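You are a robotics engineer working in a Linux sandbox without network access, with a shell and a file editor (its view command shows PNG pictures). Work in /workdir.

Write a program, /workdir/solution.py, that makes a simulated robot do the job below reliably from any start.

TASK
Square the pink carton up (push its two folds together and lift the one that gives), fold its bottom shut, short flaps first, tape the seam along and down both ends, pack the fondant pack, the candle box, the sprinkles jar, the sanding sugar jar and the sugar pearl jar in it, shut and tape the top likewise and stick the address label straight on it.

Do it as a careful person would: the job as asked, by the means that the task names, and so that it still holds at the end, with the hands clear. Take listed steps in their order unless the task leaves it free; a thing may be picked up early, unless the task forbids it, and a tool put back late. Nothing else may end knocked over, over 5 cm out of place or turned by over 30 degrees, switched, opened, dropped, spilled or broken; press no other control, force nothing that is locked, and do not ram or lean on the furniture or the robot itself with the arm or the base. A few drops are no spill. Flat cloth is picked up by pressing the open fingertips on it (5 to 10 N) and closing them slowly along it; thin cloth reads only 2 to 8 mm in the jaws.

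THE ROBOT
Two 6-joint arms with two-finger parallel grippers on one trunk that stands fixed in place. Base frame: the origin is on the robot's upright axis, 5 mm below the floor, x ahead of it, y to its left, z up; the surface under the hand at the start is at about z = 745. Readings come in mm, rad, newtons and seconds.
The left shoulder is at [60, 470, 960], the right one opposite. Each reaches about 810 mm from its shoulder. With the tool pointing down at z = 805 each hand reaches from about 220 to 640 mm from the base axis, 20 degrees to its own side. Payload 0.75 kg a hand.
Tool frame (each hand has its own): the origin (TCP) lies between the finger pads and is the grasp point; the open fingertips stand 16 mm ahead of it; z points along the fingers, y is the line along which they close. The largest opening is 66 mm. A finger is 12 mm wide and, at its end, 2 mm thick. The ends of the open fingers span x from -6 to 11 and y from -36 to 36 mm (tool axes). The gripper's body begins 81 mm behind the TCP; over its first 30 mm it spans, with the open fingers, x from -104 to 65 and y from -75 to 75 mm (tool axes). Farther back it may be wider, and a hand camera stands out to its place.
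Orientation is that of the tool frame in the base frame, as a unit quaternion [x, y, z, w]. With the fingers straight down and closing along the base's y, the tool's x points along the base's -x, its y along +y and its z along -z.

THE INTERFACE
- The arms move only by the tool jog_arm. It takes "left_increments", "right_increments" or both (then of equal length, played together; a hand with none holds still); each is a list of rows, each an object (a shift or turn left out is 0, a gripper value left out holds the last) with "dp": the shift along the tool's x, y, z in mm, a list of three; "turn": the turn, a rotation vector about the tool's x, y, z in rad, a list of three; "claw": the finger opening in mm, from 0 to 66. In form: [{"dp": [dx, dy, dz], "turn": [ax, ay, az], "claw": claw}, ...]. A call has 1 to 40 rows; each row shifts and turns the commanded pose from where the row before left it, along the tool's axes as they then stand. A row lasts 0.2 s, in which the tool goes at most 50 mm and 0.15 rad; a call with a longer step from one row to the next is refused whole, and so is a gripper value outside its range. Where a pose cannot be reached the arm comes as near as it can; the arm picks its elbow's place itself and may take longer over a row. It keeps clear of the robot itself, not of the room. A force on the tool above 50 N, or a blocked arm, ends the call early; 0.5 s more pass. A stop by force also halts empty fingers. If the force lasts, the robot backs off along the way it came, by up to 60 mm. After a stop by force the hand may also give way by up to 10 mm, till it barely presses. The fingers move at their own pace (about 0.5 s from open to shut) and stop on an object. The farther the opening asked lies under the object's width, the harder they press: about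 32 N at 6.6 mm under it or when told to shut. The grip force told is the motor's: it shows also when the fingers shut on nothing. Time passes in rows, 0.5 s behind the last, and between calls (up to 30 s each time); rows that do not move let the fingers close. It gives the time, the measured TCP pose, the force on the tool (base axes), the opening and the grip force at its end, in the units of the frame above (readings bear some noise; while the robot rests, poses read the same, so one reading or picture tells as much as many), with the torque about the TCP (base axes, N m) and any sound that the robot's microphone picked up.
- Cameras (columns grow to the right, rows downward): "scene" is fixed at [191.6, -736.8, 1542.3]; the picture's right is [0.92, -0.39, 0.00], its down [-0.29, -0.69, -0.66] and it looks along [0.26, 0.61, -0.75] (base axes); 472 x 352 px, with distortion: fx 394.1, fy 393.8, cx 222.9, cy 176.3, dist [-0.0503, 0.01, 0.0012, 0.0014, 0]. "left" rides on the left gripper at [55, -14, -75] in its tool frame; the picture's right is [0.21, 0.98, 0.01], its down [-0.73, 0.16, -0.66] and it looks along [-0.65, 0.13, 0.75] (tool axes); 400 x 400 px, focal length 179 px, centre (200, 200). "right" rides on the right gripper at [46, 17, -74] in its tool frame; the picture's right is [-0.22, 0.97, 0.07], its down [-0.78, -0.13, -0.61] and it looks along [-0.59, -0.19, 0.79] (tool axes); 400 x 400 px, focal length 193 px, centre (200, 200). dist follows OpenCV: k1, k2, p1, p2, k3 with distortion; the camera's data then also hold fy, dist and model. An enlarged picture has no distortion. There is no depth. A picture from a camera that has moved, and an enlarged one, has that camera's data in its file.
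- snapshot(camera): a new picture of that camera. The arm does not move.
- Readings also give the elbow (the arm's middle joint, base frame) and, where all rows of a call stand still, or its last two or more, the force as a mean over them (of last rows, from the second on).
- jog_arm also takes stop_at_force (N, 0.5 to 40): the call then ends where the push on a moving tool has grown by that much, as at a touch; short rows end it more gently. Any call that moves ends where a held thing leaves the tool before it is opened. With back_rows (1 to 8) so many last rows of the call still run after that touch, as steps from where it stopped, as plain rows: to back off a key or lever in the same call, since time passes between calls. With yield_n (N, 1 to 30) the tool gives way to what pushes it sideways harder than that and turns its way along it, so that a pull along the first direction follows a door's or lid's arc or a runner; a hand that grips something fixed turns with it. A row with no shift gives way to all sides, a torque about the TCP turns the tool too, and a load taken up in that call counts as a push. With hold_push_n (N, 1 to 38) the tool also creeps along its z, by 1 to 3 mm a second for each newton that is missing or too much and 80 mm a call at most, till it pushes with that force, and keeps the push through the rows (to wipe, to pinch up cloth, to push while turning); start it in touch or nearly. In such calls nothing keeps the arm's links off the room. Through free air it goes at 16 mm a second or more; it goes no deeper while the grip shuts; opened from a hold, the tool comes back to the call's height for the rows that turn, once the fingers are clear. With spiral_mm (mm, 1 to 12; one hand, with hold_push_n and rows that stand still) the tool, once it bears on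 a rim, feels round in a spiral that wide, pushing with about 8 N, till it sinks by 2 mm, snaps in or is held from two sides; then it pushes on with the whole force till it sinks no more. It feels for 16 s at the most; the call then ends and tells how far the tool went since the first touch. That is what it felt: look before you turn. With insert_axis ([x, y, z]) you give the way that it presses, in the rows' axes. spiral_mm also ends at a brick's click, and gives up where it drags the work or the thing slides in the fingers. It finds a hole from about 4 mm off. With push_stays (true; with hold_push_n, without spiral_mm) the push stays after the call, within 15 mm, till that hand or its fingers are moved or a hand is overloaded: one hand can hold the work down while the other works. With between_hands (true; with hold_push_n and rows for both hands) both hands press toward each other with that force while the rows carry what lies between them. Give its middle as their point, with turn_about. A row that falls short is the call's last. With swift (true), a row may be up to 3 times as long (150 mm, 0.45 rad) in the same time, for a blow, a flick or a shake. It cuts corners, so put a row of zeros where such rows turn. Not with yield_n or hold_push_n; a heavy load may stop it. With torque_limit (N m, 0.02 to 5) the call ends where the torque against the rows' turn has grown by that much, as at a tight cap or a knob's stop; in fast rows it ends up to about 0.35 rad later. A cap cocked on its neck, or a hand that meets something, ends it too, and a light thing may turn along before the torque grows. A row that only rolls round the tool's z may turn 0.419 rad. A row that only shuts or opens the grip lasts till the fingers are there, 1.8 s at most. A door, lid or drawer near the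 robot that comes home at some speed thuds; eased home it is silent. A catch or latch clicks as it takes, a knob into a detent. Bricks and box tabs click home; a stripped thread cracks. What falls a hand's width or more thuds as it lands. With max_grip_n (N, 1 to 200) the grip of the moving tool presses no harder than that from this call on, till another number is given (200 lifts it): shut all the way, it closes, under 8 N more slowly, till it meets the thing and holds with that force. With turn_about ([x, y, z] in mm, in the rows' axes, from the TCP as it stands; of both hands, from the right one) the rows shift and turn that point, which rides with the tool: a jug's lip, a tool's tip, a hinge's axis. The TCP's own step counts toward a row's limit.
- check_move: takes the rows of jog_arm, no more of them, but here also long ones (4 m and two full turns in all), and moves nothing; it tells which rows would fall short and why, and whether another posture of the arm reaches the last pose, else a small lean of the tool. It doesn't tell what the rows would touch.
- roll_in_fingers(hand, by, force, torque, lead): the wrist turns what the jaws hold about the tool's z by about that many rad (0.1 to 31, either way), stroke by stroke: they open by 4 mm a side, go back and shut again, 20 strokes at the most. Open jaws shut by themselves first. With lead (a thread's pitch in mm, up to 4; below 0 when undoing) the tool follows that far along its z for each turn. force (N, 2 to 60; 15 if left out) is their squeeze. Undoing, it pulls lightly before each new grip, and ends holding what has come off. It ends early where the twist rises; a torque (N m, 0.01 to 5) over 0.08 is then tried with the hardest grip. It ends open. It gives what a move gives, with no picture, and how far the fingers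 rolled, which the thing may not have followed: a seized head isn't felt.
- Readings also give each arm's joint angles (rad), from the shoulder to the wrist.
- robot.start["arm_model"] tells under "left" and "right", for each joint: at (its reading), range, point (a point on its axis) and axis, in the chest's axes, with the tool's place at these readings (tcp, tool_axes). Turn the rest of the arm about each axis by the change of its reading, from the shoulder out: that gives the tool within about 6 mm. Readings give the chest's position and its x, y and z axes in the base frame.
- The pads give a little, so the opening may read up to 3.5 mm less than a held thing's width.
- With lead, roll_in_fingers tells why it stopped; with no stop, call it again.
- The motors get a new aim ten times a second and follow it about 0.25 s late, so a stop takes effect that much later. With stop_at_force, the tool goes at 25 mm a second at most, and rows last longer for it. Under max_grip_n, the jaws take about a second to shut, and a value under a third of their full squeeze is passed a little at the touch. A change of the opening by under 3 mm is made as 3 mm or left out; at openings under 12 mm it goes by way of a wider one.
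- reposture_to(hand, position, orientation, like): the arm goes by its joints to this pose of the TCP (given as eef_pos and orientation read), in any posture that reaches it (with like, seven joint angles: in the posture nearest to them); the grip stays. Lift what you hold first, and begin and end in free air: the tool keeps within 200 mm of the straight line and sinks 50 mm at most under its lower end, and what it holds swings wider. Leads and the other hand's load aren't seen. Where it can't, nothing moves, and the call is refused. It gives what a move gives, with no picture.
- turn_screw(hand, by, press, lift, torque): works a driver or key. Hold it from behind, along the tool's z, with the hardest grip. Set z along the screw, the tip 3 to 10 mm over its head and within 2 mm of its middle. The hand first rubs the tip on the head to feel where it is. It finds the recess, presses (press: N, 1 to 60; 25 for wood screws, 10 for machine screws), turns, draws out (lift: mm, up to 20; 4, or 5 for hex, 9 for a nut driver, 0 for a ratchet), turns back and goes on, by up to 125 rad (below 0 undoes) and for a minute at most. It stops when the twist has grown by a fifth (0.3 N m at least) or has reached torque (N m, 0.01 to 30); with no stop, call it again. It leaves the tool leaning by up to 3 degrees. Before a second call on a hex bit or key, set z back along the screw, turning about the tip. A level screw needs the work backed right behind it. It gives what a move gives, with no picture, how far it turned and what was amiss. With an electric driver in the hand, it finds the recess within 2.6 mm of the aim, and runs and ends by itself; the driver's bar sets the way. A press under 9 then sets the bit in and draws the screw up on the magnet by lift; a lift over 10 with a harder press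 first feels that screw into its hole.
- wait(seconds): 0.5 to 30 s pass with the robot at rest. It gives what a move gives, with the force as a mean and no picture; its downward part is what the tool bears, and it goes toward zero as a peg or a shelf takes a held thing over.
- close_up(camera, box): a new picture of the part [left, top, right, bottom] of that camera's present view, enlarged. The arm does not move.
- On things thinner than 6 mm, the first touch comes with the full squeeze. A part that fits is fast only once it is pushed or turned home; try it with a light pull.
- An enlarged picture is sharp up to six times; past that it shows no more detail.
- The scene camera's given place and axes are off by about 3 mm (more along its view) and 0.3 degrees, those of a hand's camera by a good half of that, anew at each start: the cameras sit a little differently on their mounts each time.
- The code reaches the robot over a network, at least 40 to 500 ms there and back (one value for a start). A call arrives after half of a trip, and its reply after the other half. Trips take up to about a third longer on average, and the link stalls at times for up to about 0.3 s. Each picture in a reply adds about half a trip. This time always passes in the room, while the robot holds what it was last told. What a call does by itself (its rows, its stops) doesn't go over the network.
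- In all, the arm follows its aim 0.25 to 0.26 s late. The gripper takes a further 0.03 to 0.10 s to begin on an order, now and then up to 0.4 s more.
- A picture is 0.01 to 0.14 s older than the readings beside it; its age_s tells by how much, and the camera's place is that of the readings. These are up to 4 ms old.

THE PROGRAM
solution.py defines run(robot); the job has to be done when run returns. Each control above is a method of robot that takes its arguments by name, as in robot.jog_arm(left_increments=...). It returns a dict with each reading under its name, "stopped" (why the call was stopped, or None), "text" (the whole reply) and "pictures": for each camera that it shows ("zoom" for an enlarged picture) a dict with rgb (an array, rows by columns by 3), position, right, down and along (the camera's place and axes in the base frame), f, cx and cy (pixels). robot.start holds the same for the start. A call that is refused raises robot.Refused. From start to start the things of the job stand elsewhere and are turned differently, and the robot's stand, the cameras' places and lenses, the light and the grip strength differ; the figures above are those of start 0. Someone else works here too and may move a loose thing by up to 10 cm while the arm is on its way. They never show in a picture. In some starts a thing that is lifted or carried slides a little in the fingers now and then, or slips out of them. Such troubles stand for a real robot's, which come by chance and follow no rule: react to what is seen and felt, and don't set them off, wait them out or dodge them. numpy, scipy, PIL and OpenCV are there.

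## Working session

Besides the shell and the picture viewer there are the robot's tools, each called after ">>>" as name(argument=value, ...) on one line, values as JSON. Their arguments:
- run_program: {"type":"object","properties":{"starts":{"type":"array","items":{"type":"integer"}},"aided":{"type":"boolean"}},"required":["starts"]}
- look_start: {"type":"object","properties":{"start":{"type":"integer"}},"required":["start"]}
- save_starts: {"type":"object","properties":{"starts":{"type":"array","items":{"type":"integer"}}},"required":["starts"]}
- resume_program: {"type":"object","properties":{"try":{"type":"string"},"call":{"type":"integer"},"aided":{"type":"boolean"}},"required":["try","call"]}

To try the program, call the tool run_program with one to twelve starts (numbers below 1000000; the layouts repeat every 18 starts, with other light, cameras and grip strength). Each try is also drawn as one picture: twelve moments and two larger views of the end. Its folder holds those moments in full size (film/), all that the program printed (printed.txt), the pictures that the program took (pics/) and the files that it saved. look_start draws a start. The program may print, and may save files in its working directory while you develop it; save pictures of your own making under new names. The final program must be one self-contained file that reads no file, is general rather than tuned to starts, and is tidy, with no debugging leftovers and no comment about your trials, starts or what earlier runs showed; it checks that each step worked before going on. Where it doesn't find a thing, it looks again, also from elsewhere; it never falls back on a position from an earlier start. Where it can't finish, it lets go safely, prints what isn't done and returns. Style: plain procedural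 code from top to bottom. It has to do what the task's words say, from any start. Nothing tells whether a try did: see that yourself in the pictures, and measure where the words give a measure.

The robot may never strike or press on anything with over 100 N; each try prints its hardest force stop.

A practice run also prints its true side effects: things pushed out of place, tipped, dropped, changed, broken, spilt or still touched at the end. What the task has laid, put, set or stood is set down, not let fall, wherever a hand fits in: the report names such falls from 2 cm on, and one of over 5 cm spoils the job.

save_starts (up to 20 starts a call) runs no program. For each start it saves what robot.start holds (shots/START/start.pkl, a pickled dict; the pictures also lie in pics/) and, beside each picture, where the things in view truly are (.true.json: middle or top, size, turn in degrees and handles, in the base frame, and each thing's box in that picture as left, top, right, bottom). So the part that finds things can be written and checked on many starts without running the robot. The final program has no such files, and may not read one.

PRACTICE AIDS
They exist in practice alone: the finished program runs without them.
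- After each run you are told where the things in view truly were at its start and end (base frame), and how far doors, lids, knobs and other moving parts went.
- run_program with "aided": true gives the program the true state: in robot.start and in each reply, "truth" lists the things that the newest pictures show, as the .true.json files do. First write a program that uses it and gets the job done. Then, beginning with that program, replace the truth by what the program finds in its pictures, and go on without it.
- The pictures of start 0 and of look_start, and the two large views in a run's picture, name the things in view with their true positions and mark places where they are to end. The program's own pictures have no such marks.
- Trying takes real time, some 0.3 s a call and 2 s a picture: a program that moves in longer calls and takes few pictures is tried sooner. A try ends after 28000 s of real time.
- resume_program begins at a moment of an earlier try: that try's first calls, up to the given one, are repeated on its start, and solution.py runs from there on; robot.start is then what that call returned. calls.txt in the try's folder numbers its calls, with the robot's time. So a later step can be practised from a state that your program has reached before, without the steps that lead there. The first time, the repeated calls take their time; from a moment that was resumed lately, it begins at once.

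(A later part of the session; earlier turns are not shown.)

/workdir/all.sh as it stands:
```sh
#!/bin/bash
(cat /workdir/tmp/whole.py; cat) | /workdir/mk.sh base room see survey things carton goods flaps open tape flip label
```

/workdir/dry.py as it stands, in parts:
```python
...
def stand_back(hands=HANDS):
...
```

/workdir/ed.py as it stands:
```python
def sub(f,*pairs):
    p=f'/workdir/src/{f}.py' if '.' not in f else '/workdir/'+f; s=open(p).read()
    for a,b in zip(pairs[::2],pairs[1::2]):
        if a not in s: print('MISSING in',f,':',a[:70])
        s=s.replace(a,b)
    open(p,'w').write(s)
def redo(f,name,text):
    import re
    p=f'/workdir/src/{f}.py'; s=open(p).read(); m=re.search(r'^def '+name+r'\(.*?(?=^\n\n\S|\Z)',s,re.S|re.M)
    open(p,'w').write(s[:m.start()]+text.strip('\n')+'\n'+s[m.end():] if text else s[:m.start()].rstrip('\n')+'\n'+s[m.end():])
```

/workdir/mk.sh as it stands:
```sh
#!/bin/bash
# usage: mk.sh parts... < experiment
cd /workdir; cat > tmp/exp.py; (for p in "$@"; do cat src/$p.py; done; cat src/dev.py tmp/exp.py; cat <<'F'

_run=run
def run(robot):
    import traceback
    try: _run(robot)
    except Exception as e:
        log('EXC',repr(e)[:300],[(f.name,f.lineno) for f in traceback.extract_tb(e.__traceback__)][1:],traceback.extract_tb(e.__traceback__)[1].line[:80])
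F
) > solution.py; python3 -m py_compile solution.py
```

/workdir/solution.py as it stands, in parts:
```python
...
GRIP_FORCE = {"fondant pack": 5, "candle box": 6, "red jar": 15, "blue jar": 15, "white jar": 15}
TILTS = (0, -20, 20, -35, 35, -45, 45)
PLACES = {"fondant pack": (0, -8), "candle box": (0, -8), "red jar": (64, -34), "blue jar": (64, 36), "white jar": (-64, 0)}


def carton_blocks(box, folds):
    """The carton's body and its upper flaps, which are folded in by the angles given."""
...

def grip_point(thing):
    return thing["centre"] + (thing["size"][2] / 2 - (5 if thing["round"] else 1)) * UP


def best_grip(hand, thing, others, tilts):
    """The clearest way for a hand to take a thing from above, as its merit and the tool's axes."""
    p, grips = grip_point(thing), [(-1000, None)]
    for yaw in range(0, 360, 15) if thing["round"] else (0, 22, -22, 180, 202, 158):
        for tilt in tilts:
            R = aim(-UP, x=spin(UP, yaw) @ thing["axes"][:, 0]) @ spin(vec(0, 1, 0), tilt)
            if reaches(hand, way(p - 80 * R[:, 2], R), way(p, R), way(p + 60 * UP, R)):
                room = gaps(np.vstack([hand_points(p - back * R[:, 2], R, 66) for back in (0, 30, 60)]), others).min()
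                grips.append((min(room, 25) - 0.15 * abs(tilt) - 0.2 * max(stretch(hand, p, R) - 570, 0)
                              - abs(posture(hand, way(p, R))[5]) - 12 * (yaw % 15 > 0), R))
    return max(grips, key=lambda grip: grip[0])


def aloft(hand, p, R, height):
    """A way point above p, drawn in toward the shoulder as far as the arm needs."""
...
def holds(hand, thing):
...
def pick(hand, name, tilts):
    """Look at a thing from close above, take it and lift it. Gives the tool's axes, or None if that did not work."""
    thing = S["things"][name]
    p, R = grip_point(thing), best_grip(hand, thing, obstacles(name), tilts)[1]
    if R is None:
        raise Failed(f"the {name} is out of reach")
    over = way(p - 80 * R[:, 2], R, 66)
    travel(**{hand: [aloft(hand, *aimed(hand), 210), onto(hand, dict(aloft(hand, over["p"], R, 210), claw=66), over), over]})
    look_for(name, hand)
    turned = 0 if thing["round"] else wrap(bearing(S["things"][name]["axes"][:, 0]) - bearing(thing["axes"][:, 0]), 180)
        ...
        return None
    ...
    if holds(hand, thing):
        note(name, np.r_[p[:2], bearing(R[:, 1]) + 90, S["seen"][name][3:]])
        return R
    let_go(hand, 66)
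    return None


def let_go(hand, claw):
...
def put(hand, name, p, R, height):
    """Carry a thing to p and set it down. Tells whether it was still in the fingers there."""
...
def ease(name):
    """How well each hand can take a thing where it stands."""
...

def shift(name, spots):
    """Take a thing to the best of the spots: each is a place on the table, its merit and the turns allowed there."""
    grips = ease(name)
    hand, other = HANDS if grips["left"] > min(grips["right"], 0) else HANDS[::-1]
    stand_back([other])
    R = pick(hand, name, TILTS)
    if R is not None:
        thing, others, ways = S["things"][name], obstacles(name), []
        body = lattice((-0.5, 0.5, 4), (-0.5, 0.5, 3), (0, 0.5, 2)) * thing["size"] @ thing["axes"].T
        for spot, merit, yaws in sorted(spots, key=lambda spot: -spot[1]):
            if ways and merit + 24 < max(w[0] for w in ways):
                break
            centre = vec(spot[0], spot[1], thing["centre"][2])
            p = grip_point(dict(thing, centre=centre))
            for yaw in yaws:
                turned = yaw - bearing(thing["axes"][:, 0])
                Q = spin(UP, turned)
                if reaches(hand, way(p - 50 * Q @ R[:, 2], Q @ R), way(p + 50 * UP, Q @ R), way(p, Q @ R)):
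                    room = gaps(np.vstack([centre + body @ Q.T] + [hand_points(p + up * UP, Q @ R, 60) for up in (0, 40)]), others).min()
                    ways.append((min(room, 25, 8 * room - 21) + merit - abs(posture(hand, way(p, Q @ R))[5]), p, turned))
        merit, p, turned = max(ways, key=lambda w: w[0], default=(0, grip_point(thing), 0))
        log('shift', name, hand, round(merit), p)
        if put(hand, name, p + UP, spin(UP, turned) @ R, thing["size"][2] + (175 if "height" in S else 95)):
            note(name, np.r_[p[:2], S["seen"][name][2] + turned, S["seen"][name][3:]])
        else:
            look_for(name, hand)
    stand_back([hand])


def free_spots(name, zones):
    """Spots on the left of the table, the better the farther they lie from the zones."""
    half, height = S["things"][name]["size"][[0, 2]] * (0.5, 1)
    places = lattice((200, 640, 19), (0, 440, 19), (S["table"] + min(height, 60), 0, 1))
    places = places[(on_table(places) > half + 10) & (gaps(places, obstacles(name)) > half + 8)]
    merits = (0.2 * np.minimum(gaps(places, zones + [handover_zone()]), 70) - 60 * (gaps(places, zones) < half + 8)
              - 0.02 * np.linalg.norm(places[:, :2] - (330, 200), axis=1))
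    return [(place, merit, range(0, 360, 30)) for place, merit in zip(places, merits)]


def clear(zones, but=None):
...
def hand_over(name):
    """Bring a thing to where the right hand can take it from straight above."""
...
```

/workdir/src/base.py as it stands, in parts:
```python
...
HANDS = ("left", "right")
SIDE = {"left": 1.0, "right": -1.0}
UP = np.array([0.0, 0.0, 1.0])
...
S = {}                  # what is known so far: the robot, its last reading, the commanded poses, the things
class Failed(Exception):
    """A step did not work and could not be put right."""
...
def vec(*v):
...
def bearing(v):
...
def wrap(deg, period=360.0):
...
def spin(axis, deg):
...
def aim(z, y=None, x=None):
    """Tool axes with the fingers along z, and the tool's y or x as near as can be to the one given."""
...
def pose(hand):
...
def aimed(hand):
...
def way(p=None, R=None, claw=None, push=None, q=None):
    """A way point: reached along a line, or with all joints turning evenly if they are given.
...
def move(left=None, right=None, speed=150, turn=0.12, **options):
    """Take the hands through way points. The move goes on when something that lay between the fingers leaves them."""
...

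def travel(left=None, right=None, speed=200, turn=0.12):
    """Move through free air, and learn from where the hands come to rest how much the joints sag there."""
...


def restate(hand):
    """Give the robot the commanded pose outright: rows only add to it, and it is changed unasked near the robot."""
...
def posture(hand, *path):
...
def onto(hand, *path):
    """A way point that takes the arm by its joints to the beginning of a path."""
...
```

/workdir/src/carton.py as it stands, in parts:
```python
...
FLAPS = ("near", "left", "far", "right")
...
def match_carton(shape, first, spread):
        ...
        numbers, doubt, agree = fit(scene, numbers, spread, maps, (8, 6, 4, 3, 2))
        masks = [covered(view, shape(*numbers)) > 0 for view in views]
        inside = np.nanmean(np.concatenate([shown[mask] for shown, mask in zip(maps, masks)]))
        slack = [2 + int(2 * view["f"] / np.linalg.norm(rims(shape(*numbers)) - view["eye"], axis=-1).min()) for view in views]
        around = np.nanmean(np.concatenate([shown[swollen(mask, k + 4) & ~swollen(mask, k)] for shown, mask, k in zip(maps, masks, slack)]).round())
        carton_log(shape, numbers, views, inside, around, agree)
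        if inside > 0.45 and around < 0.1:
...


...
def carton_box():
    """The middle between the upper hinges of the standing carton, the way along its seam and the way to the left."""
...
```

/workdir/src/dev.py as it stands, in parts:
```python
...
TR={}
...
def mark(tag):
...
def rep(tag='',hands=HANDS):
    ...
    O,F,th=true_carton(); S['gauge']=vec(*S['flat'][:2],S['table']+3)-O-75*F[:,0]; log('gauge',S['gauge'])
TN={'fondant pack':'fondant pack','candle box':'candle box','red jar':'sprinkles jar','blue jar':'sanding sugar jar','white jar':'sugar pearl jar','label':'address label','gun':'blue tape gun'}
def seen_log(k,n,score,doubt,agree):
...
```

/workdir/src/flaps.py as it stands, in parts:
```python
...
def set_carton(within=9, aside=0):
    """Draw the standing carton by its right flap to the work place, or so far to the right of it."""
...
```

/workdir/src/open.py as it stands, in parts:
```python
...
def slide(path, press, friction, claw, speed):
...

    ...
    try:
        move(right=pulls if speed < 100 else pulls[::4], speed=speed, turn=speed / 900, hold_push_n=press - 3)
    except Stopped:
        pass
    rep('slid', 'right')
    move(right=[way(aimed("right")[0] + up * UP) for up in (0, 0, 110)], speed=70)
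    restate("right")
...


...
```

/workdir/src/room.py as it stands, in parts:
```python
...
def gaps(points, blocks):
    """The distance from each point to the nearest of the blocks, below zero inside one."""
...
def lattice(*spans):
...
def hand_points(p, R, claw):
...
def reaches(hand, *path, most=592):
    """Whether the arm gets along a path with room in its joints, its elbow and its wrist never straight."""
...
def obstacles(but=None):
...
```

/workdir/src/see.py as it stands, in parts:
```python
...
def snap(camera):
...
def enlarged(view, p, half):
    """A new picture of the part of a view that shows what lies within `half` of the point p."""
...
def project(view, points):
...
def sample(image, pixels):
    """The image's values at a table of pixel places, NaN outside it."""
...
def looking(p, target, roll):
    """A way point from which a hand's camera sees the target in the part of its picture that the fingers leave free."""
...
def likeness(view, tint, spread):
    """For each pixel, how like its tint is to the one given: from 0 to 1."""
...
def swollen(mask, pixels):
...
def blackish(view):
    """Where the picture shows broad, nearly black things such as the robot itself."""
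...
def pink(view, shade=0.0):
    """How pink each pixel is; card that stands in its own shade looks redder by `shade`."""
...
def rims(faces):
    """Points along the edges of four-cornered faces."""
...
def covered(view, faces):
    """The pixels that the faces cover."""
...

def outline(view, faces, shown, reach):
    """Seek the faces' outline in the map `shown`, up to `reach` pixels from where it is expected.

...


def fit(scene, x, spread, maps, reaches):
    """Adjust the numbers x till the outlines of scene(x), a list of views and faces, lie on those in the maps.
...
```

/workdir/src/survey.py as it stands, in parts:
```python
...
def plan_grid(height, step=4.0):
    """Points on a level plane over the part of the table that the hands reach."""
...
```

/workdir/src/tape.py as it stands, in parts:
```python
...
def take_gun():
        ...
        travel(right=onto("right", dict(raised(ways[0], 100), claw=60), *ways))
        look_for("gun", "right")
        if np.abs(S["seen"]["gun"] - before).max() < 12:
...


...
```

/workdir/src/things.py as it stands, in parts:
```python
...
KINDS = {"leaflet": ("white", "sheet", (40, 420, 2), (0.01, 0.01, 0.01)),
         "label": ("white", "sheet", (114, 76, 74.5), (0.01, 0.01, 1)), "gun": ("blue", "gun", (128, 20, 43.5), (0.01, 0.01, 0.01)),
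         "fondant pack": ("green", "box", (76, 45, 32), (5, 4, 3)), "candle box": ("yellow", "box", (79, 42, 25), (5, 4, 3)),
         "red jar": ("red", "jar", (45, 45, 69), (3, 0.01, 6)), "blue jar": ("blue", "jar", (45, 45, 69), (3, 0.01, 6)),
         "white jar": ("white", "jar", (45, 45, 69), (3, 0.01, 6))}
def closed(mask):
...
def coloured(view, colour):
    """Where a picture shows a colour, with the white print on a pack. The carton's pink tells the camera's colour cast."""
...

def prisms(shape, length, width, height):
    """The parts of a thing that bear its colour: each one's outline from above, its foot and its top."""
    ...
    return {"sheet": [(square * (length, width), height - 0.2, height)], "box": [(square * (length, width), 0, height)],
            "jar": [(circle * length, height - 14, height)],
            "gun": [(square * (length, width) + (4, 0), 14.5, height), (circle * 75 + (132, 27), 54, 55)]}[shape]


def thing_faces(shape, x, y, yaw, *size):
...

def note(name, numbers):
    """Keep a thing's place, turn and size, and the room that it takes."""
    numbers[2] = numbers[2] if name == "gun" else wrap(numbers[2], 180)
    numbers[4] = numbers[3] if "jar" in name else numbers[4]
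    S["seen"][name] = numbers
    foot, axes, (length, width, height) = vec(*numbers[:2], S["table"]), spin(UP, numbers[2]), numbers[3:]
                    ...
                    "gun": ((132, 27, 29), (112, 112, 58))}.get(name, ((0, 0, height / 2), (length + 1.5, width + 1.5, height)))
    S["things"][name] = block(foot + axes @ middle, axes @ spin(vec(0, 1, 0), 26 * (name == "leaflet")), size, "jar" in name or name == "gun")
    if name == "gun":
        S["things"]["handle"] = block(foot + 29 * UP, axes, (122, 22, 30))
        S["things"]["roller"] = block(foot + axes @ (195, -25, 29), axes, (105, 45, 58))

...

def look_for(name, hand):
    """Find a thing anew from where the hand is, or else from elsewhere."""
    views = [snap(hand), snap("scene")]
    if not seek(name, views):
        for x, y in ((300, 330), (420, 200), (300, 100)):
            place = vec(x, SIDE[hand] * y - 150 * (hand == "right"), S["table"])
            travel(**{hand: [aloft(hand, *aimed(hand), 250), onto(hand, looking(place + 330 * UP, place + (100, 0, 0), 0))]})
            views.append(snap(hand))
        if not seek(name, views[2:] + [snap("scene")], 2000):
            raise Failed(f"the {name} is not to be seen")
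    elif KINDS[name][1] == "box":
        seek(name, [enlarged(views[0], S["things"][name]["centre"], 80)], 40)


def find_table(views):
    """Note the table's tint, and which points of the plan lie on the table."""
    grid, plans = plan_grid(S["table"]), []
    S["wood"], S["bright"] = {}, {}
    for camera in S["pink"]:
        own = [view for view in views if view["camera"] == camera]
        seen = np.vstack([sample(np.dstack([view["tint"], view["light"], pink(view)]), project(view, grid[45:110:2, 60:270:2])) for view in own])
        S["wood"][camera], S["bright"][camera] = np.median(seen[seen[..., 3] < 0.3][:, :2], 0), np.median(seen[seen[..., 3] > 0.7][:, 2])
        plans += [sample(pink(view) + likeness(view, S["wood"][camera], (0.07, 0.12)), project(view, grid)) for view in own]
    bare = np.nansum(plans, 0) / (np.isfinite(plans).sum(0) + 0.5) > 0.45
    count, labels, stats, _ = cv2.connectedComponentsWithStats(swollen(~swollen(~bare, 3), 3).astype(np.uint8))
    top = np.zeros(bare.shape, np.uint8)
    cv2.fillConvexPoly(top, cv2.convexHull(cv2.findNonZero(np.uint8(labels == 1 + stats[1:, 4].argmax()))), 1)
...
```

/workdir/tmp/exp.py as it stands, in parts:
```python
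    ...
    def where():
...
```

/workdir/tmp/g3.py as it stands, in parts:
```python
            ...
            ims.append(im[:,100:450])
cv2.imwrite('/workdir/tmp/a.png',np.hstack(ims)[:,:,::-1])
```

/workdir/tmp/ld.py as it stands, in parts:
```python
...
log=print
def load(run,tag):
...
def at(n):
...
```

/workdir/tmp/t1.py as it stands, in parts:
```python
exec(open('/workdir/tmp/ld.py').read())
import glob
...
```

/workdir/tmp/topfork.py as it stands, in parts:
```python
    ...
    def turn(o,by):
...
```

```bash
cd /workdir && cat > tmp/e.py <<'E'
from ed import *
sub('things','''            "jar": [(circle * length, height - 14, height)],
''','''            "jar": [(circle * length, height - 14, height)],
            "lying jar": [(square * (length, width * c), height * (1 - s) / 2, height * (1 + s) / 2) for c, s, _ in map(heading, (15, 45, 75))],
''','''def note(name, numbers):
    """Keep a thing's place, turn and size, and the room that it takes."""
    numbers[2] = numbers[2] if name == "gun" else wrap(numbers[2], 180)
    numbers[4] = numbers[3] if "jar" in name else numbers[4]
''','''def shape_of(name, size):
    return "lying jar" if "jar" in name and size[0] > size[2] else KINDS[name][1]


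def note(name, numbers):
    """Keep a thing's place, turn and size, and the room that it takes. A lying jar's turn points to its lid."""
    shape = shape_of(name, numbers[3:])
    numbers[2] = numbers[2] if shape in ("gun", "lying jar") else wrap(numbers[2], 180)
    numbers[4] = numbers[3] if shape == "jar" else numbers[4]
''','size, "jar" in name or name == "gun")','size, shape in ("jar", "gun"))','''def prisms(''','''def not_table(view):
    """Where a picture shows something else than the table, the carton and the robot."""
    plain = likeness(view, S["wood"][view["camera"]], (0.09, 0.15)) + pink(view, 0.05)
    return np.float32(closed((plain < 0.3) | (coloured(view, "red") + coloured(view, "blue") > 0)))


def prisms(''')
redo('things','seek','''def spot(name, views, maps, size, allowed):
    """The likeliest of the allowed places for a thing: how well it fits, its x and y, and its turn."""
    shape = shape_of(name, size)
    grid = plan_grid(S["table"] + (size[2] / 2 if shape == "lying jar" else size[2] - 3))
    plans = np.array([sample(np.where(blackish(view) & (shown == 0) & (name != "label"), np.nan, shown), project(view, grid))
                      for view, shown in zip(views, maps)])
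    plan, places = np.float32(np.nansum(plans, 0) / (np.isfinite(plans).sum(0) + 0.2)), []
    for yaw in range(-90, {"jar": -89, "gun": 270}.get(shape, 90), 10):
        body = np.zeros((101, 101), np.uint8)
        for ring, _, _ in prisms(shape, *size):
            cv2.fillConvexPoly(body, np.int32(400 + 2 * ring @ spin(UP, yaw)[1::-1, :2].T), 1, shift=3)
        border = swollen(body, 4) & ~swollen(body, 1)
        score = allowed * cv2.filter2D(plan, -1, np.float32(body / body.sum() - border / border.sum()), borderType=cv2.BORDER_CONSTANT)
        places.append((score.max(), *grid.reshape(-1, 3)[score.argmax(), :2], yaw))
    return max(places)


def sides(name):
    """A thing's length, width and height on each of the sides that it may have come to rest on."""
    small, middle, large = np.sort(S["seen"][name][3:])
    return {"jar": [(small, middle, large), (large, middle, small)],
            "box": [(large, middle, small), (large, small, middle)]}.get(KINDS[name][1], [S["seen"][name][3:]])


def seek(name, views, within=140, sizes=None):
    """Look for a thing in the views, so far from where it was last seen. Tells whether it was found."""
    colour, _, usual, spread = KINDS[name]
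    grid, allowed, found = plan_grid(S["table"] + 15), S["top"].copy(), []
    if name in S["seen"]:
        usual, spread = S["seen"][name][3:], (0.01, 0.01, 0.01)
        allowed &= np.linalg.norm(grid[..., :2] - S["seen"][name][:2], axis=2) < within
    if name != "leaflet" and (colour == "white" or sizes):
        allowed &= gaps(grid + 55 * UP, [S["things"]["leaflet"]]) > 25
    if "jar" in name:
        allowed &= gaps(grid, [thing for other, thing in S["things"].items() if other != name]) > 10
    for size in sizes or [usual]:
        shape = shape_of(name, size)
        maps = [not_table(view) if shape == "lying jar" else coloured(view, colour) for view in views]
        score, *place = spot(name, views, maps, size, allowed)

        def scene(numbers):
            faces = thing_faces(shape, *numbers)
            return [(view, faces) for view in views]

        numbers, doubt, agree = fit(scene, np.r_[place, size], np.r_[8, 8, 0.01 if shape == "jar" else 8, spread], maps, (6, 4, 3, 2))
        inside, around = agreement(views, maps, thing_faces(shape, *numbers))
        seen_log(name, numbers, score, doubt, f'{shape} {inside:.2f} {around:.2f}')
        if score > (0.42 if "jar" in name and name in S["seen"] else 0.12) and doubt[:2].max() < 4 + 9 * (name == "leaflet"):
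            found.append((inside - around + (shape == "jar"), numbers))
    if found:
        note(name, max(found, key=lambda one: one[0])[1])
        if shape_of(name, S["seen"][name][3:]) == "lying jar":
            find_lid(name, views)
    return bool(found)


def find_lid(name, views):
    """Turn what is noted of a lying jar round if its other end shows clearly more of the lid's colour."""
    thing = S["things"][name]
    ends = thing["centre"] + lattice((0.34, 0.46, 3), (-0.15, 0.15, 3), (0.45, 0, 1)) * vec([(1, 1, 1)], [(-1, 1, 1)]) * thing["size"] @ thing["axes"].T
    lid, foot = np.nanmean(np.hstack([sample(coloured(view, KINDS[name][0]), project(view, ends)) for view in views]), 1)
    log('lid', lid, foot)
    note(name, S["seen"][name] + (0, 0, 180 * (foot > lid + 0.1), 0, 0, 0))
''')
redo('things','look_for','''def look_for(name, hand):
    """Find a thing anew from where the hand is, or else from elsewhere. Tells whether the hand could stay."""
    views = [snap(hand), snap("scene")]
    if seek(name, views):
        if KINDS[name][1] == "box":
            seek(name, [enlarged(views[0], S["things"][name]["centre"], 80)], 40)
        return True
    if search(name):
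        return False
    raise Failed(f"the {name} is not to be seen")


def search(name):
    """Look all over the table for a thing that has been moved or has fallen. Tells whether it was found."""
    travel(**{hand: aloft(hand, *aimed(hand), 250) for hand in HANDS})
    for hand in ("right",) if name == "gun" else HANDS:
        views = []
        for x, y in ((300, 330), (420, 200), (260, 40), (380, 60)):
            place = vec(x, SIDE[hand] * y - 170 * (hand == "right"), S["table"])
            travel(**{hand: onto(hand, looking(place + 330 * UP, place + (100, 0, 0), 0))})
            views.append(snap(hand))
        stand_back([hand])
        if seek(name, views + [snap("scene")], 2000, sides(name)):
            return True
    return False
''')
sub('carton','''        masks = [covered(view, shape(*numbers)) > 0 for view in views]
        inside = np.nanmean(np.concatenate([shown[mask] for shown, mask in zip(maps, masks)]))
        slack = [2 + int(2 * view["f"] / np.linalg.norm(rims(shape(*numbers)) - view["eye"], axis=-1).min()) for view in views]
        around = np.nanmean(np.concatenate([shown[swollen(mask, k + 4) & ~swollen(mask, k)] for shown, mask, k in zip(maps, masks, slack)]).round())
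''','''        inside, around = agreement(views, maps, shape(*numbers))
''')
sub('see','''def outline(view''','''def agreement(views, maps, faces):
    """How much the maps show inside the faces' outline, and how much just outside it."""
    inside, around = [[0]], [[0]]
    for view, shown in zip(views, maps):
        mask, slack = covered(view, faces) > 0, 2 + int(2 * view["f"] / np.linalg.norm(rims(faces) - view["eye"], axis=-1).min())
        inside.append(shown[mask])
        around.append(shown[swollen(mask, slack + 4) & ~swollen(mask, slack)].round())
    return np.nanmean(np.concatenate(inside)), np.nanmean(np.concatenate(around))


def outline(view''')
E
PYTHONPATH=. python3 tmp/e.py; echo "def run(robot): dev_begin(robot); tried()" | ./all.sh; cat > tmp/t2.py <<'E'
exec(open('/workdir/tmp/ld.py').read())
load('118_start10','survey')
at(74)
for k in GRIP_FORCE:
    t=TR[TN[k]]; c=vec(*t['centre'])+S['gauge']; print(k,c,t['yaw'],t.get('tilt'))
    if k!='red jar': note(k,np.r_[c[:2],t['yaw'],S['seen'][k][3:]])
print([(n,list(REC[n][3]['pics'])) for n in range(72,95) if REC[n][3]['pics']])
import time; t0=time.time()
vs=[view(n) for n in (76,78,80,81)]
print(seek('red jar',vs,2000,sides('red jar')),S['seen']['red jar'],time.time()-t0)
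for k in ('blue jar','white jar','candle box','fondant pack'): print(seek(k,vs,2000,sides(k)),S['seen'][k])
for a in (85,90): print(seek('red jar',[view(a),view(a+1)]),S['seen']['red jar'])
ims=[]
for v in vs[1:]+[view(85)]:
    im=v['rgb'].copy()
    for ring in project(v,thing_faces('lying jar',*S['seen']['red jar'])): cv2.polylines(im,[ring.round().astype(np.int32)],True,(0,255,0),1)
    ims.append(np.vstack([cv2.resize(im,(330,330)),cv2.resize(np.uint8(255*not_table(v))[...,None].repeat(3,2),(330,330))]))
cv2.imwrite('/workdir/tmp/a.png',np.hstack(ims)[:,:,::-1])
E
python3 -W ignore tmp/t2.py; sed -n 25,75p src/tape.py; cat src/label.py
```

```text
fondant pack [323.5 197.5 759.2] 49.0 0
candle box [306.5  61.5 755.2] -154.0 0
red jar [346.5 -59.5 765.2] -62.0 90
blue jar [254.5 216.5 780.2] -73.0 0
white jar [323.5 285.5 780.2] 54.0 0
[(73, ['left']), (74, ['scene']), (76, ['left']), (78, ['left']), (80, ['left']), (81, ['scene']), (85, ['left']), (86, ['scene']), (90, ['left']), (91, ['scene'])]
[81] seen red jar [301. -61. -90.] err [-45.9  -1.8   0. ] sc 0.18 [0.3 0.5] jar 0.15 0.00
[81] seen red jar [347. -60.  27.] err [ 0.2 -0.3  0. ] sc 0.72 [0.2 0.3] lying jar 0.58 0.00
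lid 0.0 0.4184028
True [346.7 -59.8 206.6  72.4  41.9  41.9] 0.31811070442199707
[81] seen blue jar [254. 217. -90.] err [-0.1  0.2  0. ] sc 0.79 [0.1 0.1] jar 0.84 0.00
[81] seen blue jar [ 157. -444.  -89.] err [ -97.2 -661.     0. ] sc 0.56 [0.4 6.1] lying jar 0.91 0.31
True [254.4 216.7 -90.   42.8  42.8  70.7]
[81] seen white jar [ 565. -323.  -90.] err [ 241.4 -608.     0. ] sc 0.65 [0.4 0.4] jar 0.78 0.10
[81] seen white jar [ 157. -446.  -90.] err [-166.7 -731.1    0. ] sc 0.56 [0.3 6.2] lying jar 0.91 0.30
True [ 564.9 -322.6  -90.    43.6   43.6   72. ]
[81] seen candle box [307.  60.  28.] err [ 0.4 -1.1  1.9] sc 0.87 [0.2 0.3] box 0.81 0.00
[81] seen candle box [305.  65.  33.] err [-1.4  3.3  6.6] sc 0.73 [0.3 0.4] box 0.80 0.07
True [306.9  60.4  27.9  77.   39.   23.2]
[81] seen fondant pack [324. 199.  49.] err [ 0.1  1.3 -0.4] sc 0.90 [0.2 0.2] box 0.89 0.00
[81] seen fondant pack [319. 203.  48.] err [-4.2  5.5 -1.3] sc 0.78 [0.2 0.2] box 0.87 0.16
True [323.6 198.8  48.6  74.   44.8  30.2]
[86] seen red jar [347. -61.  30.] err [ 0.7 -1.   0. ] sc 0.73 [0.2 0.2] lying jar 0.70 0.01
lid 0.0 0.5
True [347.2 -60.5 210.3  72.4  41.9  41.9]
[91] seen red jar [347. -60.  29.] err [ 0.8 -0.6  0. ] sc 0.74 [0.2 0.2] lying jar 0.72 0.01
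lid 0.0 0.5
True [347.3 -60.1 208.7  72.4  41.9  41.9]
    swings, others = [], [S["things"]["leaflet"], PLATFORM, block(S["work"], spin(UP, S["yaw"]), (230, 170, 360))]
    for swing in lattice((-100, 100, 5), (-50, 150, 5), (-90, 30, 9)):
        ways = gun_ways(swing)
        rollers = np.array([w["p"] + w["R"] @ ROLLER for w in ways])
        if on_table(rollers).min() > min(on_table(rollers)[0] - 5, 25) and reaches("right", raised(ways[0], 100), *ways, raised(ways[-1], 115)):
            room = min(gaps(np.vstack([hand_points(w["p"], w["R"], 20), w["p"] + GUN_POINTS @ w["R"].T]), others).min() for w in ways)
            swings.append((5 * min(room, 35) - np.linalg.norm(rollers[-1] - rollers[0]) - 0.3 * abs(swing[2]), swing))
    if not swings:
        raise Failed("the tape gun is out of reach")
    log('swing', *max(swings, key=lambda s: s[0]))
    return max(swings, key=lambda s: s[0])[1]


def take_gun():
    for _ in range(5):
        before, S["swing"] = S["seen"]["gun"], best_swing()
        ways = gun_ways(S["swing"])
        travel(right=onto("right", dict(raised(ways[0], 100), claw=60), *ways))
        look_for("gun", "right")
        if np.abs(S["seen"]["gun"] - before).max() < 12:
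            ways = gun_ways(S["swing"])
            travel(right=dict(raised(ways[0], 50), claw=45))
            move(right=[ways[0], way(claw=0), way()], speed=80, max_grip_n=200)
            rep('gun', 'right')
            if 12 < opening("right") < 28:
                move(right=ways[1:] + [raised(ways[-1], 115)], speed=100)
            if 12 < opening("right") < 28:
                return
            let_go("right", 50)
    raise Failed("the tape gun could not be taken")


def return_gun():
    ways, S["slid"] = gun_ways(S["swing"], 12)[::-1], np.zeros(3)
    travel(right=onto("right", raised(ways[0], 115), *ways))
    move(right=ways + [way(claw=45), way(), raised(ways[-1], 120)], speed=100)


def see_held_gun():
    """Find how the gun sits in the fingers, from where its blue and orange parts end. Tells whether it sits well."""
    view, (p, R), chance, spread = snap("right"), pose("right"), np.random.default_rng(0), vec(8, 1.5, 5, 1.5, 10, 1)
    edges = ([((x, 10 * side, 11), (0, side, 0)) for x, side in lattice((-50, 45, 10), (-1, 1, 2))]
             + [((72.5, y, 11), (1, 0, 0)) for y in np.linspace(-6, 6, 8)]
             + [((132, 27, 22) + 37.5 * heading(deg), heading(deg)) for deg in range(170, 340, 8)]
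             + [((118, -25, z), (0, 1, 0)) for z in np.linspace(-10, 25, 8)])
    points = ROLLER + (np.cumsum(edges, axis=1).reshape(-1, 3) - (232, -33.5, 0)) @ GUN_AXES.T
    best = chance.normal(size=(3000, 6))
    for step in np.maximum(12 * 0.82 ** np.arange(18), 2.5):
        trials = chance.choice(best, 3000) + 0.9 * chance.multivariate_normal(np.zeros(6), np.cov(best.T), 3000)
        shifts, turns = np.hsplit(trials * spread, 2)
        pixels = project(view, p + (points @ rotmat(np.radians(-turns)) + shifts[:, None]) @ R.T)


# ---------------------------------------------------------------- the label

def take_label():
    """Pinch the label's free end and draw it off the feeder. Gives how far it is turned in the fingers."""
    def ways_at(skew, pitch):
        x, y, yaw = S["seen"]["label"][:3]
        e, R = heading(yaw), aim(slant(heading(yaw - skew), pitch), x=heading(yaw - skew + 90))
        p = vec(x, y, S["table"] + 74.5) - 42 * e - TIP * R[:, 2]
        return [way(p - back * e + up * UP, R, claw) for back, up, claw in
                ((40, 70, 60), (40, 0, 30), (0, 0, 30), (0, 0, 0), (0, 0, 0), (30, 5, 0), (100, 35, 0), (100, 140, 0))]

    def merit(angles):
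        ways = ways_at(*angles)
        room = min(gaps(hand_points(w["p"], w["R"], 30), carton_blocks(S["box"], {}) + [PLATFORM]).min() for w in ways)
        return 1000 * reaches("left", *ways) + 5 * min(room, 12) - abs(angles[0]) - 2 * angles[1]

    for _ in range(5):
        before, (skew, pitch) = S["seen"]["label"], max(lattice((0, 40, 5), (20, 30, 3)), key=merit)
        log('label', skew, pitch)
        travel(left=onto("left", *ways_at(skew, pitch)))
        look_for("label", "left")
        if np.abs(S["seen"]["label"] - before).max() < 12:
            ways = ways_at(skew, pitch)
            travel(left=ways[1])
            move(left=ways[2:], speed=45, max_grip_n=200)
            rep('label', 'left'); peek(aimed('left')[0], 200)
            return skew
    raise Failed("the label could not be taken")


def stick_label():
    C, a, m = S["box"] = see_carton()
    skew = take_label()
    R = spin(UP, -skew) @ aim(slant(a, 25), x=m)
    for aside in (0, 10, 20, 30):
        middle = C + aside * m + 3 * UP
        lay = [way(middle + s * a + h * UP - TIP * R[:, 2], R) for s, h in ((-22, 85), (-22, 63), (-26, 48), (-37, 23), (-42, 6))]
        if reaches("left", *lay):
            break
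    log('label', skew, aside)

    def dab(s, R, claw, press):
        point = way(middle + s * a - TIP * R[:, 2], R, claw, -press * UP)
        return [raised(point, 16), raised(point, 0), point, point, raised(point, 0), raised(point, 16)]

    travel(left=[onto("left", *lay), lay[1]])
    move(left=lay[2:], speed=40); peek(C, 150)
    tack = dab(35, aim(0.3 * m - UP, x=m), 0, 8)
    travel(right=[onto("right", raised(tack[0], 50), *tack), tack[0]])
    move(right=tack[1:4], speed=40)
    move(left=[way(claw=10), way(), raised(lay[-1], 7 * UP - 34 * a)], speed=40); peek(C, 150)
    move(right=tack[4:] + [raised(tack[-1], 20)], left=[way(), way(), raised(lay[-1], 90 * UP - 34 * a + 150 * m)])
    dabs = [point for s in (45, 22, 0, -22, -45) for point in dab(s, aim(-UP, x=-a), 44, 10)]
    travel(right=onto("right", raised(dabs[0], 10), *dabs))
    move(right=dabs + [raised(dabs[-1], 80)], speed=50)
    stand_back(); peek(C, 150)
```

View /workdir/tmp/a.png

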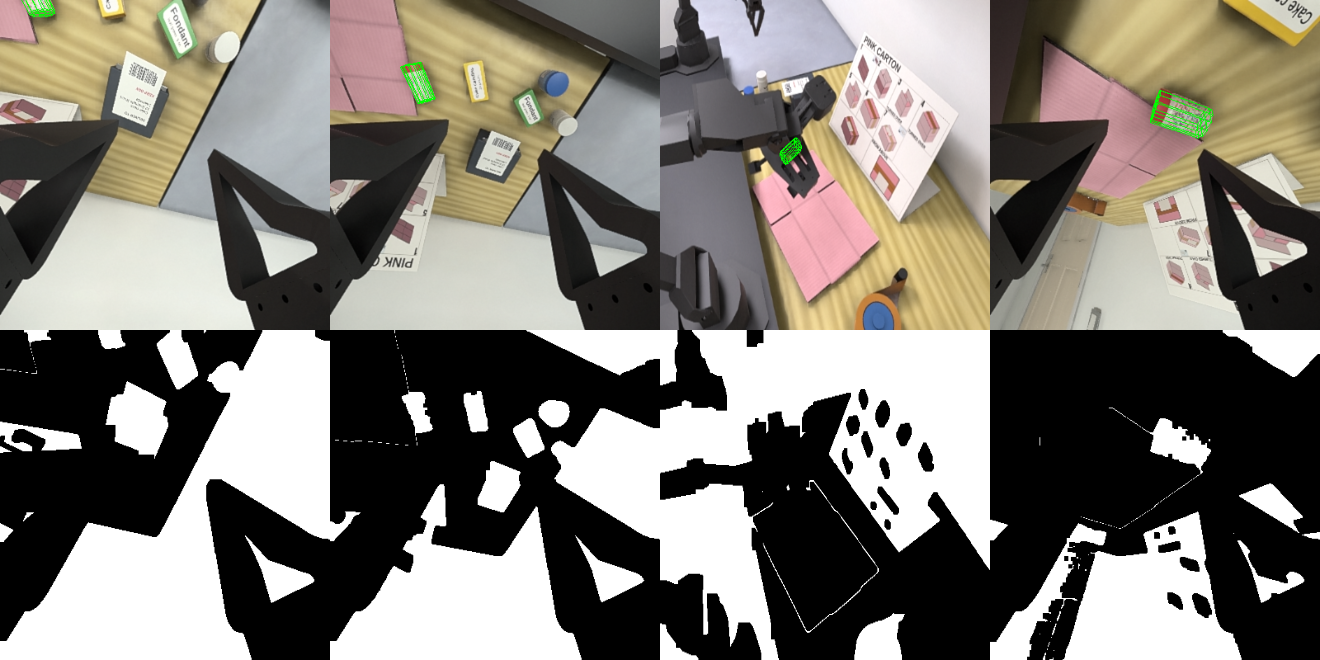

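```bash
cd /workdir && cat > tmp/e.py <<'E'
from ed import *
sub('things','''np.nansum(plans, 0) / (np.isfinite(plans).sum(0) + 0.2)), []''','''np.nansum(plans, 0) / np.maximum(np.isfinite(plans).sum(0) + 0.2, min(len(views) / 2, 2.2))), []''',
'''        allowed &= gaps(grid, [thing for other, thing in S["things"].items() if other != name]) > 10''','''        allowed &= gaps(grid, obstacles(name)) > 5''',
'''    if search(name):
        return False
    raise Failed(f"the {name} is not to be seen")
''','''    search(name)
    return False
''','''has fallen. Tells whether it was found."""
    travel(**{hand: aloft''','''has fallen."""
    travel(**{hand: aloft''','''2000, sides(name)):
            return True
    return False
''','''2000, sides(name)):
            return
    raise Failed(f"the {name} is not to be seen")
''')
sub('tape','''        look_for("gun", "right")
        if np.abs(''','''        if look_for("gun", "right") and np.abs(''')
sub('label','''        look_for("label", "left")
        if np.abs(''','''        if look_for("label", "left") and np.abs(''')
sub('things','''    if name == "gun":
        S["things"]["handle"]''','''    S["things"][name]["lying"] = shape == "lying jar"
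    if name == "gun":
        S["things"]["handle"]''')
redo('goods','grip_point','''def grip_point(thing):
    if thing["lying"]:
        return thing["centre"] + 14 * thing["axes"][:, 0] + 4 * UP
    return thing["centre"] + (thing["size"][2] / 2 - (5 if thing["round"] else 1)) * UP


def rights(thing, R):
    """Whether a lying jar can be stood up with this grip."""
    return thing["lying"] and R[:, 2] @ thing["axes"][:, 0] < -0.5
''')
sub('goods','''- 12 * (yaw % 15 > 0), R))''','''- 12 * (yaw % 15 > 0) + 20 * (room > 3 and rights(thing, R)), R))''',
'''    look_for(name, hand)
    turned = 0 if''','''    if not look_for(name, hand):
        return None
    turned = 0 if''','''        note(name, np.r_[p[:2], bearing(R[:, 1]) + 90, S["seen"][name][3:]])
        return R
    let_go(hand, 66)
''','''        note(name, S["seen"][name] + (0, 0, wrap(bearing(R[:, 1]) + 90 - S["seen"][name][2], 180), 0, 0, 0))
        return R
    let_go(hand, 66)
    search(name)
''')
redo('goods','put','''def put(hand, name, places, R, height):
    """Carry a thing to the first of the places where it goes all the way down. Gives that place, or None if it slipped out."""
    thing = S["things"][name]
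    for p in places:
        above = way(p + 60 * UP, R)
        travel(**{hand: [aloft(hand, *aimed(hand), height), onto(hand, aloft(hand, p, R, height), above), above]})
        if holds(hand, thing):
            press_on(hand, [way(p), way()], speed=60)
        rep('put', hand)
        arrived = holds(hand, thing)
        if not arrived or pose(hand)[0][2] < p[2] + 12:
            let_go(hand, min(thing["size"][1] + 10, 66))
            return p if arrived else None
    raise Failed(f"the {name} does not go down into its place")
''')
redo('goods','shift','''def shift(name, spots):
    """Take a thing to the best of the spots: each is a place on the table, its merit and the turns allowed there.

    A lying jar is stood up on the way, or else laid down with its lid toward the arm."""
    grips = ease(name)
    hand, other = HANDS if grips["left"] > min(grips["right"], 0) else HANDS[::-1]
    stand_back([other])
    R = pick(hand, name, TILTS)
    if R is not None:
        thing, others, ways = S["things"][name], obstacles(name), []
        tip, size = np.eye(3), S["seen"][name][3:]
        if rights(thing, R):
            tip, size = spin(thing["axes"][:, 1], -90), size[::-1]
        R, grip = tip @ R, tip @ (grip_point(thing) - thing["centre"]) + UP
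        body = lattice((-0.5, 0.5, 4), (-0.5, 0.5, 3), (-0.3, 0.5, 3)) * size @ thing["axes"].T
        for spot, merit, yaws in sorted(spots, key=lambda spot: -spot[1]) + [(thing["centre"], -200, [S["seen"][name][2], *range(0, 360, 30)])]:
            if ways and merit + 24 < max(w[0] for w in ways):
                break
            centre = vec(spot[0], spot[1], S["table"] + size[2] / 2)
            if shape_of(name, size) == "lying jar":
                yaws = bearing(vec(60, 470 * SIDE[hand], 0) - centre) + vec(0, -45, 45)
            for yaw in yaws:
                Q = spin(UP, yaw - S["seen"][name][2])
                p = centre + Q @ grip
                if reaches(hand, way(p - 50 * Q @ R[:, 2], Q @ R), way(p + 50 * UP, Q @ R), way(p, Q @ R)):
                    room = gaps(np.vstack([centre + body @ Q.T] + [hand_points(p + up * UP, Q @ R, 60) for up in (0, 40)]), others).min()
                    ways.append((min(room, 25, 8 * room - 21) + merit - abs(posture(hand, way(p, Q @ R))[5]), p, yaw, Q))
        if not ways:
            raise Failed(f"there is no place to set the {name} down")
        merit, p, yaw, Q = max(ways, key=lambda w: w[0])
        log('shift', name, hand, round(merit), p)
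        spare = [w[1] for w in ways if w[2] == yaw and w[0] > merit - 25 and np.linalg.norm(w[1] - p) > 70]
        p = put(hand, name, [p] + spare[:1] + [vec(*thing["centre"][:2], p[2])], Q @ R, size[2] + (175 if "height" in S else 95))
        if p is None:
            search(name)
        else:
            note(name, np.r_[(p - Q @ grip)[:2], yaw, size])
    stand_back([hand])
''')
redo('goods','pack','''def lies_inside(name):
    """Whether the carton shows a thing's colour from above; a jar's is sought beside the packs."""
    C, a, m = carton_box()
    travel(right=onto("right", looking(C + (-40, -30, 210), C - 60 * UP, 0)))
    view, floor = snap("right"), lattice((-100, 100, 51), (-64, 64, 33), (-60, 0, 1))
    floor = floor[np.abs(floor[:, 0]) >= 32 * ("jar" in name)]
    return np.nansum(sample(coloured(view, KINDS[name][0]), project(view, C + floor[None] @ np.array([a, m, UP])))) > 15


def pack_one(name):
    for _ in range(10):
        box = C, a, m = set_carton(18, 60)
        S["carton blocks"] = carton_blocks(box, dict(zip(FLAPS, S["standing"][4:])))
        stand_back(["left"])
        if S["things"][name]["lying"]:
            shift(name, free_spots(name, []))
        elif best_grip("right", S["things"][name], obstacles(name), (0,))[0] < 6:
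            hand_over(name)
        elif pick("right", name, (0,)) is not None:
            thing = S["things"][name]
            height = grip_point(thing)[2] + 8 + (name == "candle box") * S["seen"]["fondant pack"][5]
            places = [vec(*(C + s * a + t * m)[:2], height) for s, t in [PLACES[name]] + SPARE_PLACES * thing["round"]]
            if put("right", name, places, aim(-UP, x=-m), thing["size"][2] + 180) is not None or lies_inside(name):
                return
            search(name)
    raise Failed(f"the {name} could not be packed")


def pack():
    for name in [name for name in GRIP_FORCE if name in S["things"]]:
        pack_one(name)
        del S["things"][name]
        mark(name.split()[0])
    S["carton blocks"] = []
    stand_back()
''')
sub('goods','''"white jar": (-64, 0)}
''','''"white jar": (-64, 0)}
SPARE_PLACES = [(-64, -34), (-64, 36), (64, 36), (64, -34)]
''')
sub('base','''def travel(''','''def press_on(hand, path, **options):
    """A move that may well be stopped by what the hand meets."""
    try:
        move(**{hand: path}, **options)
    except Stopped:
        restate(hand)


def travel(''')
sub('open','''    try:
        move(right=pulls if speed < 100 else pulls[::4], speed=speed, turn=speed / 900, hold_push_n=press - 3)
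    except Stopped:
        pass
''','''    press_on("right", pulls if speed < 100 else pulls[:1] + pulls[3::3], speed=speed, turn=speed / 900, hold_push_n=press - 3)
''')
sub('things','def spot(name','def likeliest(name','score, *place = spot(','score, *place = likeliest(')
E
PYTHONPATH=. python3 tmp/e.py; echo "def run(robot): dev_begin(robot); tried()" | ./all.sh; python3 -W ignore tmp/t2.py | grep "seen.*jar" | cut -c1-130; cat dry.py
```

```text
[81] seen red jar [301. -61. -90.] err [-45.9  -1.8   0. ] sc 0.11 [0.3 0.5] jar 0.15 0.00
[81] seen red jar [347. -60.  27.] err [ 0.2 -0.3  0. ] sc 0.50 [0.2 0.3] lying jar 0.58 0.00
[81] seen blue jar [254. 217. -90.] err [-0.1  0.2  0. ] sc 0.79 [0.1 0.1] jar 0.84 0.00
[81] seen blue jar [254. 219. -94.] err [-0.8  2.7  0. ] sc 0.49 [0.3 0.3] lying jar 0.64 0.14
[81] seen white jar [324. 286. -90.] err [0.1 0.6 0. ] sc 0.59 [0.1 0.1] jar 0.88 0.17
[81] seen white jar [ 793.  -32. -103.] err [ 469.7 -317.2    0. ] sc 0.48 [0.8 0.3] lying jar 0.39 0.30
[86] seen red jar [347. -61.  30.] err [ 0.7 -1.   0. ] sc 0.73 [0.2 0.2] lying jar 0.70 0.01
[91] seen red jar [347. -60.  29.] err [ 0.8 -0.6  0. ] sc 0.74 [0.2 0.2] lying jar 0.72 0.01
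"""dry.py layouts : play all steps on an ideal robot with stubbed vision, watching clearances"""
import sys,os,pickle,shutil,traceback,warnings
d=f'/tmp/dry{os.getpid()}'; os.makedirs(d); os.chdir(d)
exec(open('/workdir/solution.py').read())
V=os.environ.get('V')
log=(lambda *a:print('   ',*a) if a[0] in('slide','shift','label','swing') else 0) if V else (lambda *a:0)
rp=restate=tips=rep=peek=mark=tell=gauge=look_for=lambda *a,**k:0
class Fake:
    n=0
    def wait(s,**k): return S['reading']
def match_carton(shape,first,spread,cameras=0): return np.array(first,float),1
_slide=slide
_sb=stand_back
def stand_back(hands=HANDS):
    if sys._getframe(1).f_code.co_name=='set_carton': S['standing'][:3]=*sys._getframe(1).f_locals['goal'][:2],S["yaw"]
    _sb(hands)
def survey(): pass
def see_held_gun(): S["slid"]=np.zeros(3); return True
def hand_blocks(p,R,w): return [block(p+R@c,R,s) for c,s in (((0,0,-96),(50,150,30)),((0,0,-150),(70,70,100)),((-85,0,-118),(52,42,44)),((52,0,-85),(26,60,30)),((0,0,-56),(40,w+42,50)),((0,0,-20),(24,w+32,24)),((0,0,3),(14,w+14,24)))]
def play(plan,options):
    st=[f.name for f in traceback.extract_stack()]; where=S['step']+':'+next(n for n in st[::-1] if n not in('play','move','travel','let_go','stand_back'))+('/back' if 'stand_back' in st else '')
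    fr=sys._getframe(); name=None
    while fr:
        if fr.f_code.co_name in('pick','put'): name=fr.f_locals['name']
        fr=fr.f_back
    r=S['reading']=dict(S['reading']); passed={h:[S['command'][h]]+[ordered(h,*s[:2]) for s,_ in rows] for h,rows in plan.items()}
    for i in range(len(next(iter(plan.values())))):
        r['time']+=.2
        for h,rows in plan.items():
            q=rows[i][0][0]-S['offset'][h]; p,R=arm_points(h,q)[2:]
            r[h+'_eef_pos']=p-S['base'][h]; r[h+'_orientation']=Rotation.from_matrix(R).as_quat(); r[h+'_joint angles']=np.insert(q,2,0); Q[h]=arm_points(h,rows[i][0][0])
            if rows[i][1] is not None: r[h+'_gripper_width']=rows[i][1] or (S['things'][name]['size'][1] if name else 20*('gun' in where))
            if abs(q[4])<.12: hit(where,h[0]+' q5',-1)
        P={h:hand_points(*Q[h][2:],opening(h)) for h in HANDS}
        for h in plan:
            pts=np.vstack([P[h],np.linspace(Q[h][0],Q[h][1],6)-35*UP])
            if h=='right' and opening(h)==20 and 'tape' in where: pts=np.vstack([pts,Q[h][2]+(ROLLER+GUN@GUN_AXES.T)@Q[h][3].T])
            for k,b in S['things'].items():
                if k==name or (k in('gun','handle','roller') and 'tape' in where) or (k=='label' and 'take_label' in where): continue
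                hit(where,h[0]+' '+k,gaps(pts,[b]).min()-3)
            hit(where,h[0]+' table',P[h][42:,2].min()-S['table']-3)
            hit(where,h[0]+' platform',gaps(P[h],[block((0,0,783),np.eye(3),(356,1200,100))]).min()-10)
            if 'standing' in S and ('stand_back' in st or 'travel' in st):
                x,y,w=S['standing'][:3]; hit(where,h[0]+' carton',gaps(pts,carton_blocks((vec(x,y,S['table']+S['height']),heading(w),heading(w+90)),{} if 'shut' in where else dict(zip(FLAPS,S['standing'][4:])))).min()+4)
        hit(where,'hands',gaps(P['left'],hand_blocks(*Q['right'][2:],opening('right'))).min()-5)
    r['time']+=1; S['heard']+='rip'
    return None,passed
GUN=np.array([vec(132,27,z)+54*heading(t) for t in range(0,360,20) for z in(-28,28)]+[vec(-60,0,0),vec(232,-33.5,0)])-(232,-33.5,0)
def hit(w,k,g):
    if g<0 and V and V in w+k: print(w,k,round(g),*[(Q[h][2]-S['work']).round() for h in HANDS])
    if g<0 and not(w=='pack:put' and 'carton' in k): H.setdefault(w,{})[k]=min(H.get(w,{}).get(k,0),round(g))
for st in map(int,sys.argv[1:]):
    S.clear(); S.update(pickle.load(open(f'/workdir/tmp/sv{st}.pkl','rb')),robot=Fake()); H={}; Q={h:arm_points(h,joints(h)) for h in HANDS}
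    choose_work_place(175)
    try: steps(None,os.environ.get('L'))
    except Exception as e: print(st,'EXC',repr(e)[:90],[(f.name,f.lineno) for f in traceback.extract_tb(e.__traceback__)][2:6])
    S['work'][0]<415 and print(st,'WORK',S['work'],S['yaw'])
    for w in H:
        for k,g in H[w].items(): print('HIT',w,k,'|',st,g)
shutil.rmtree(d)
```

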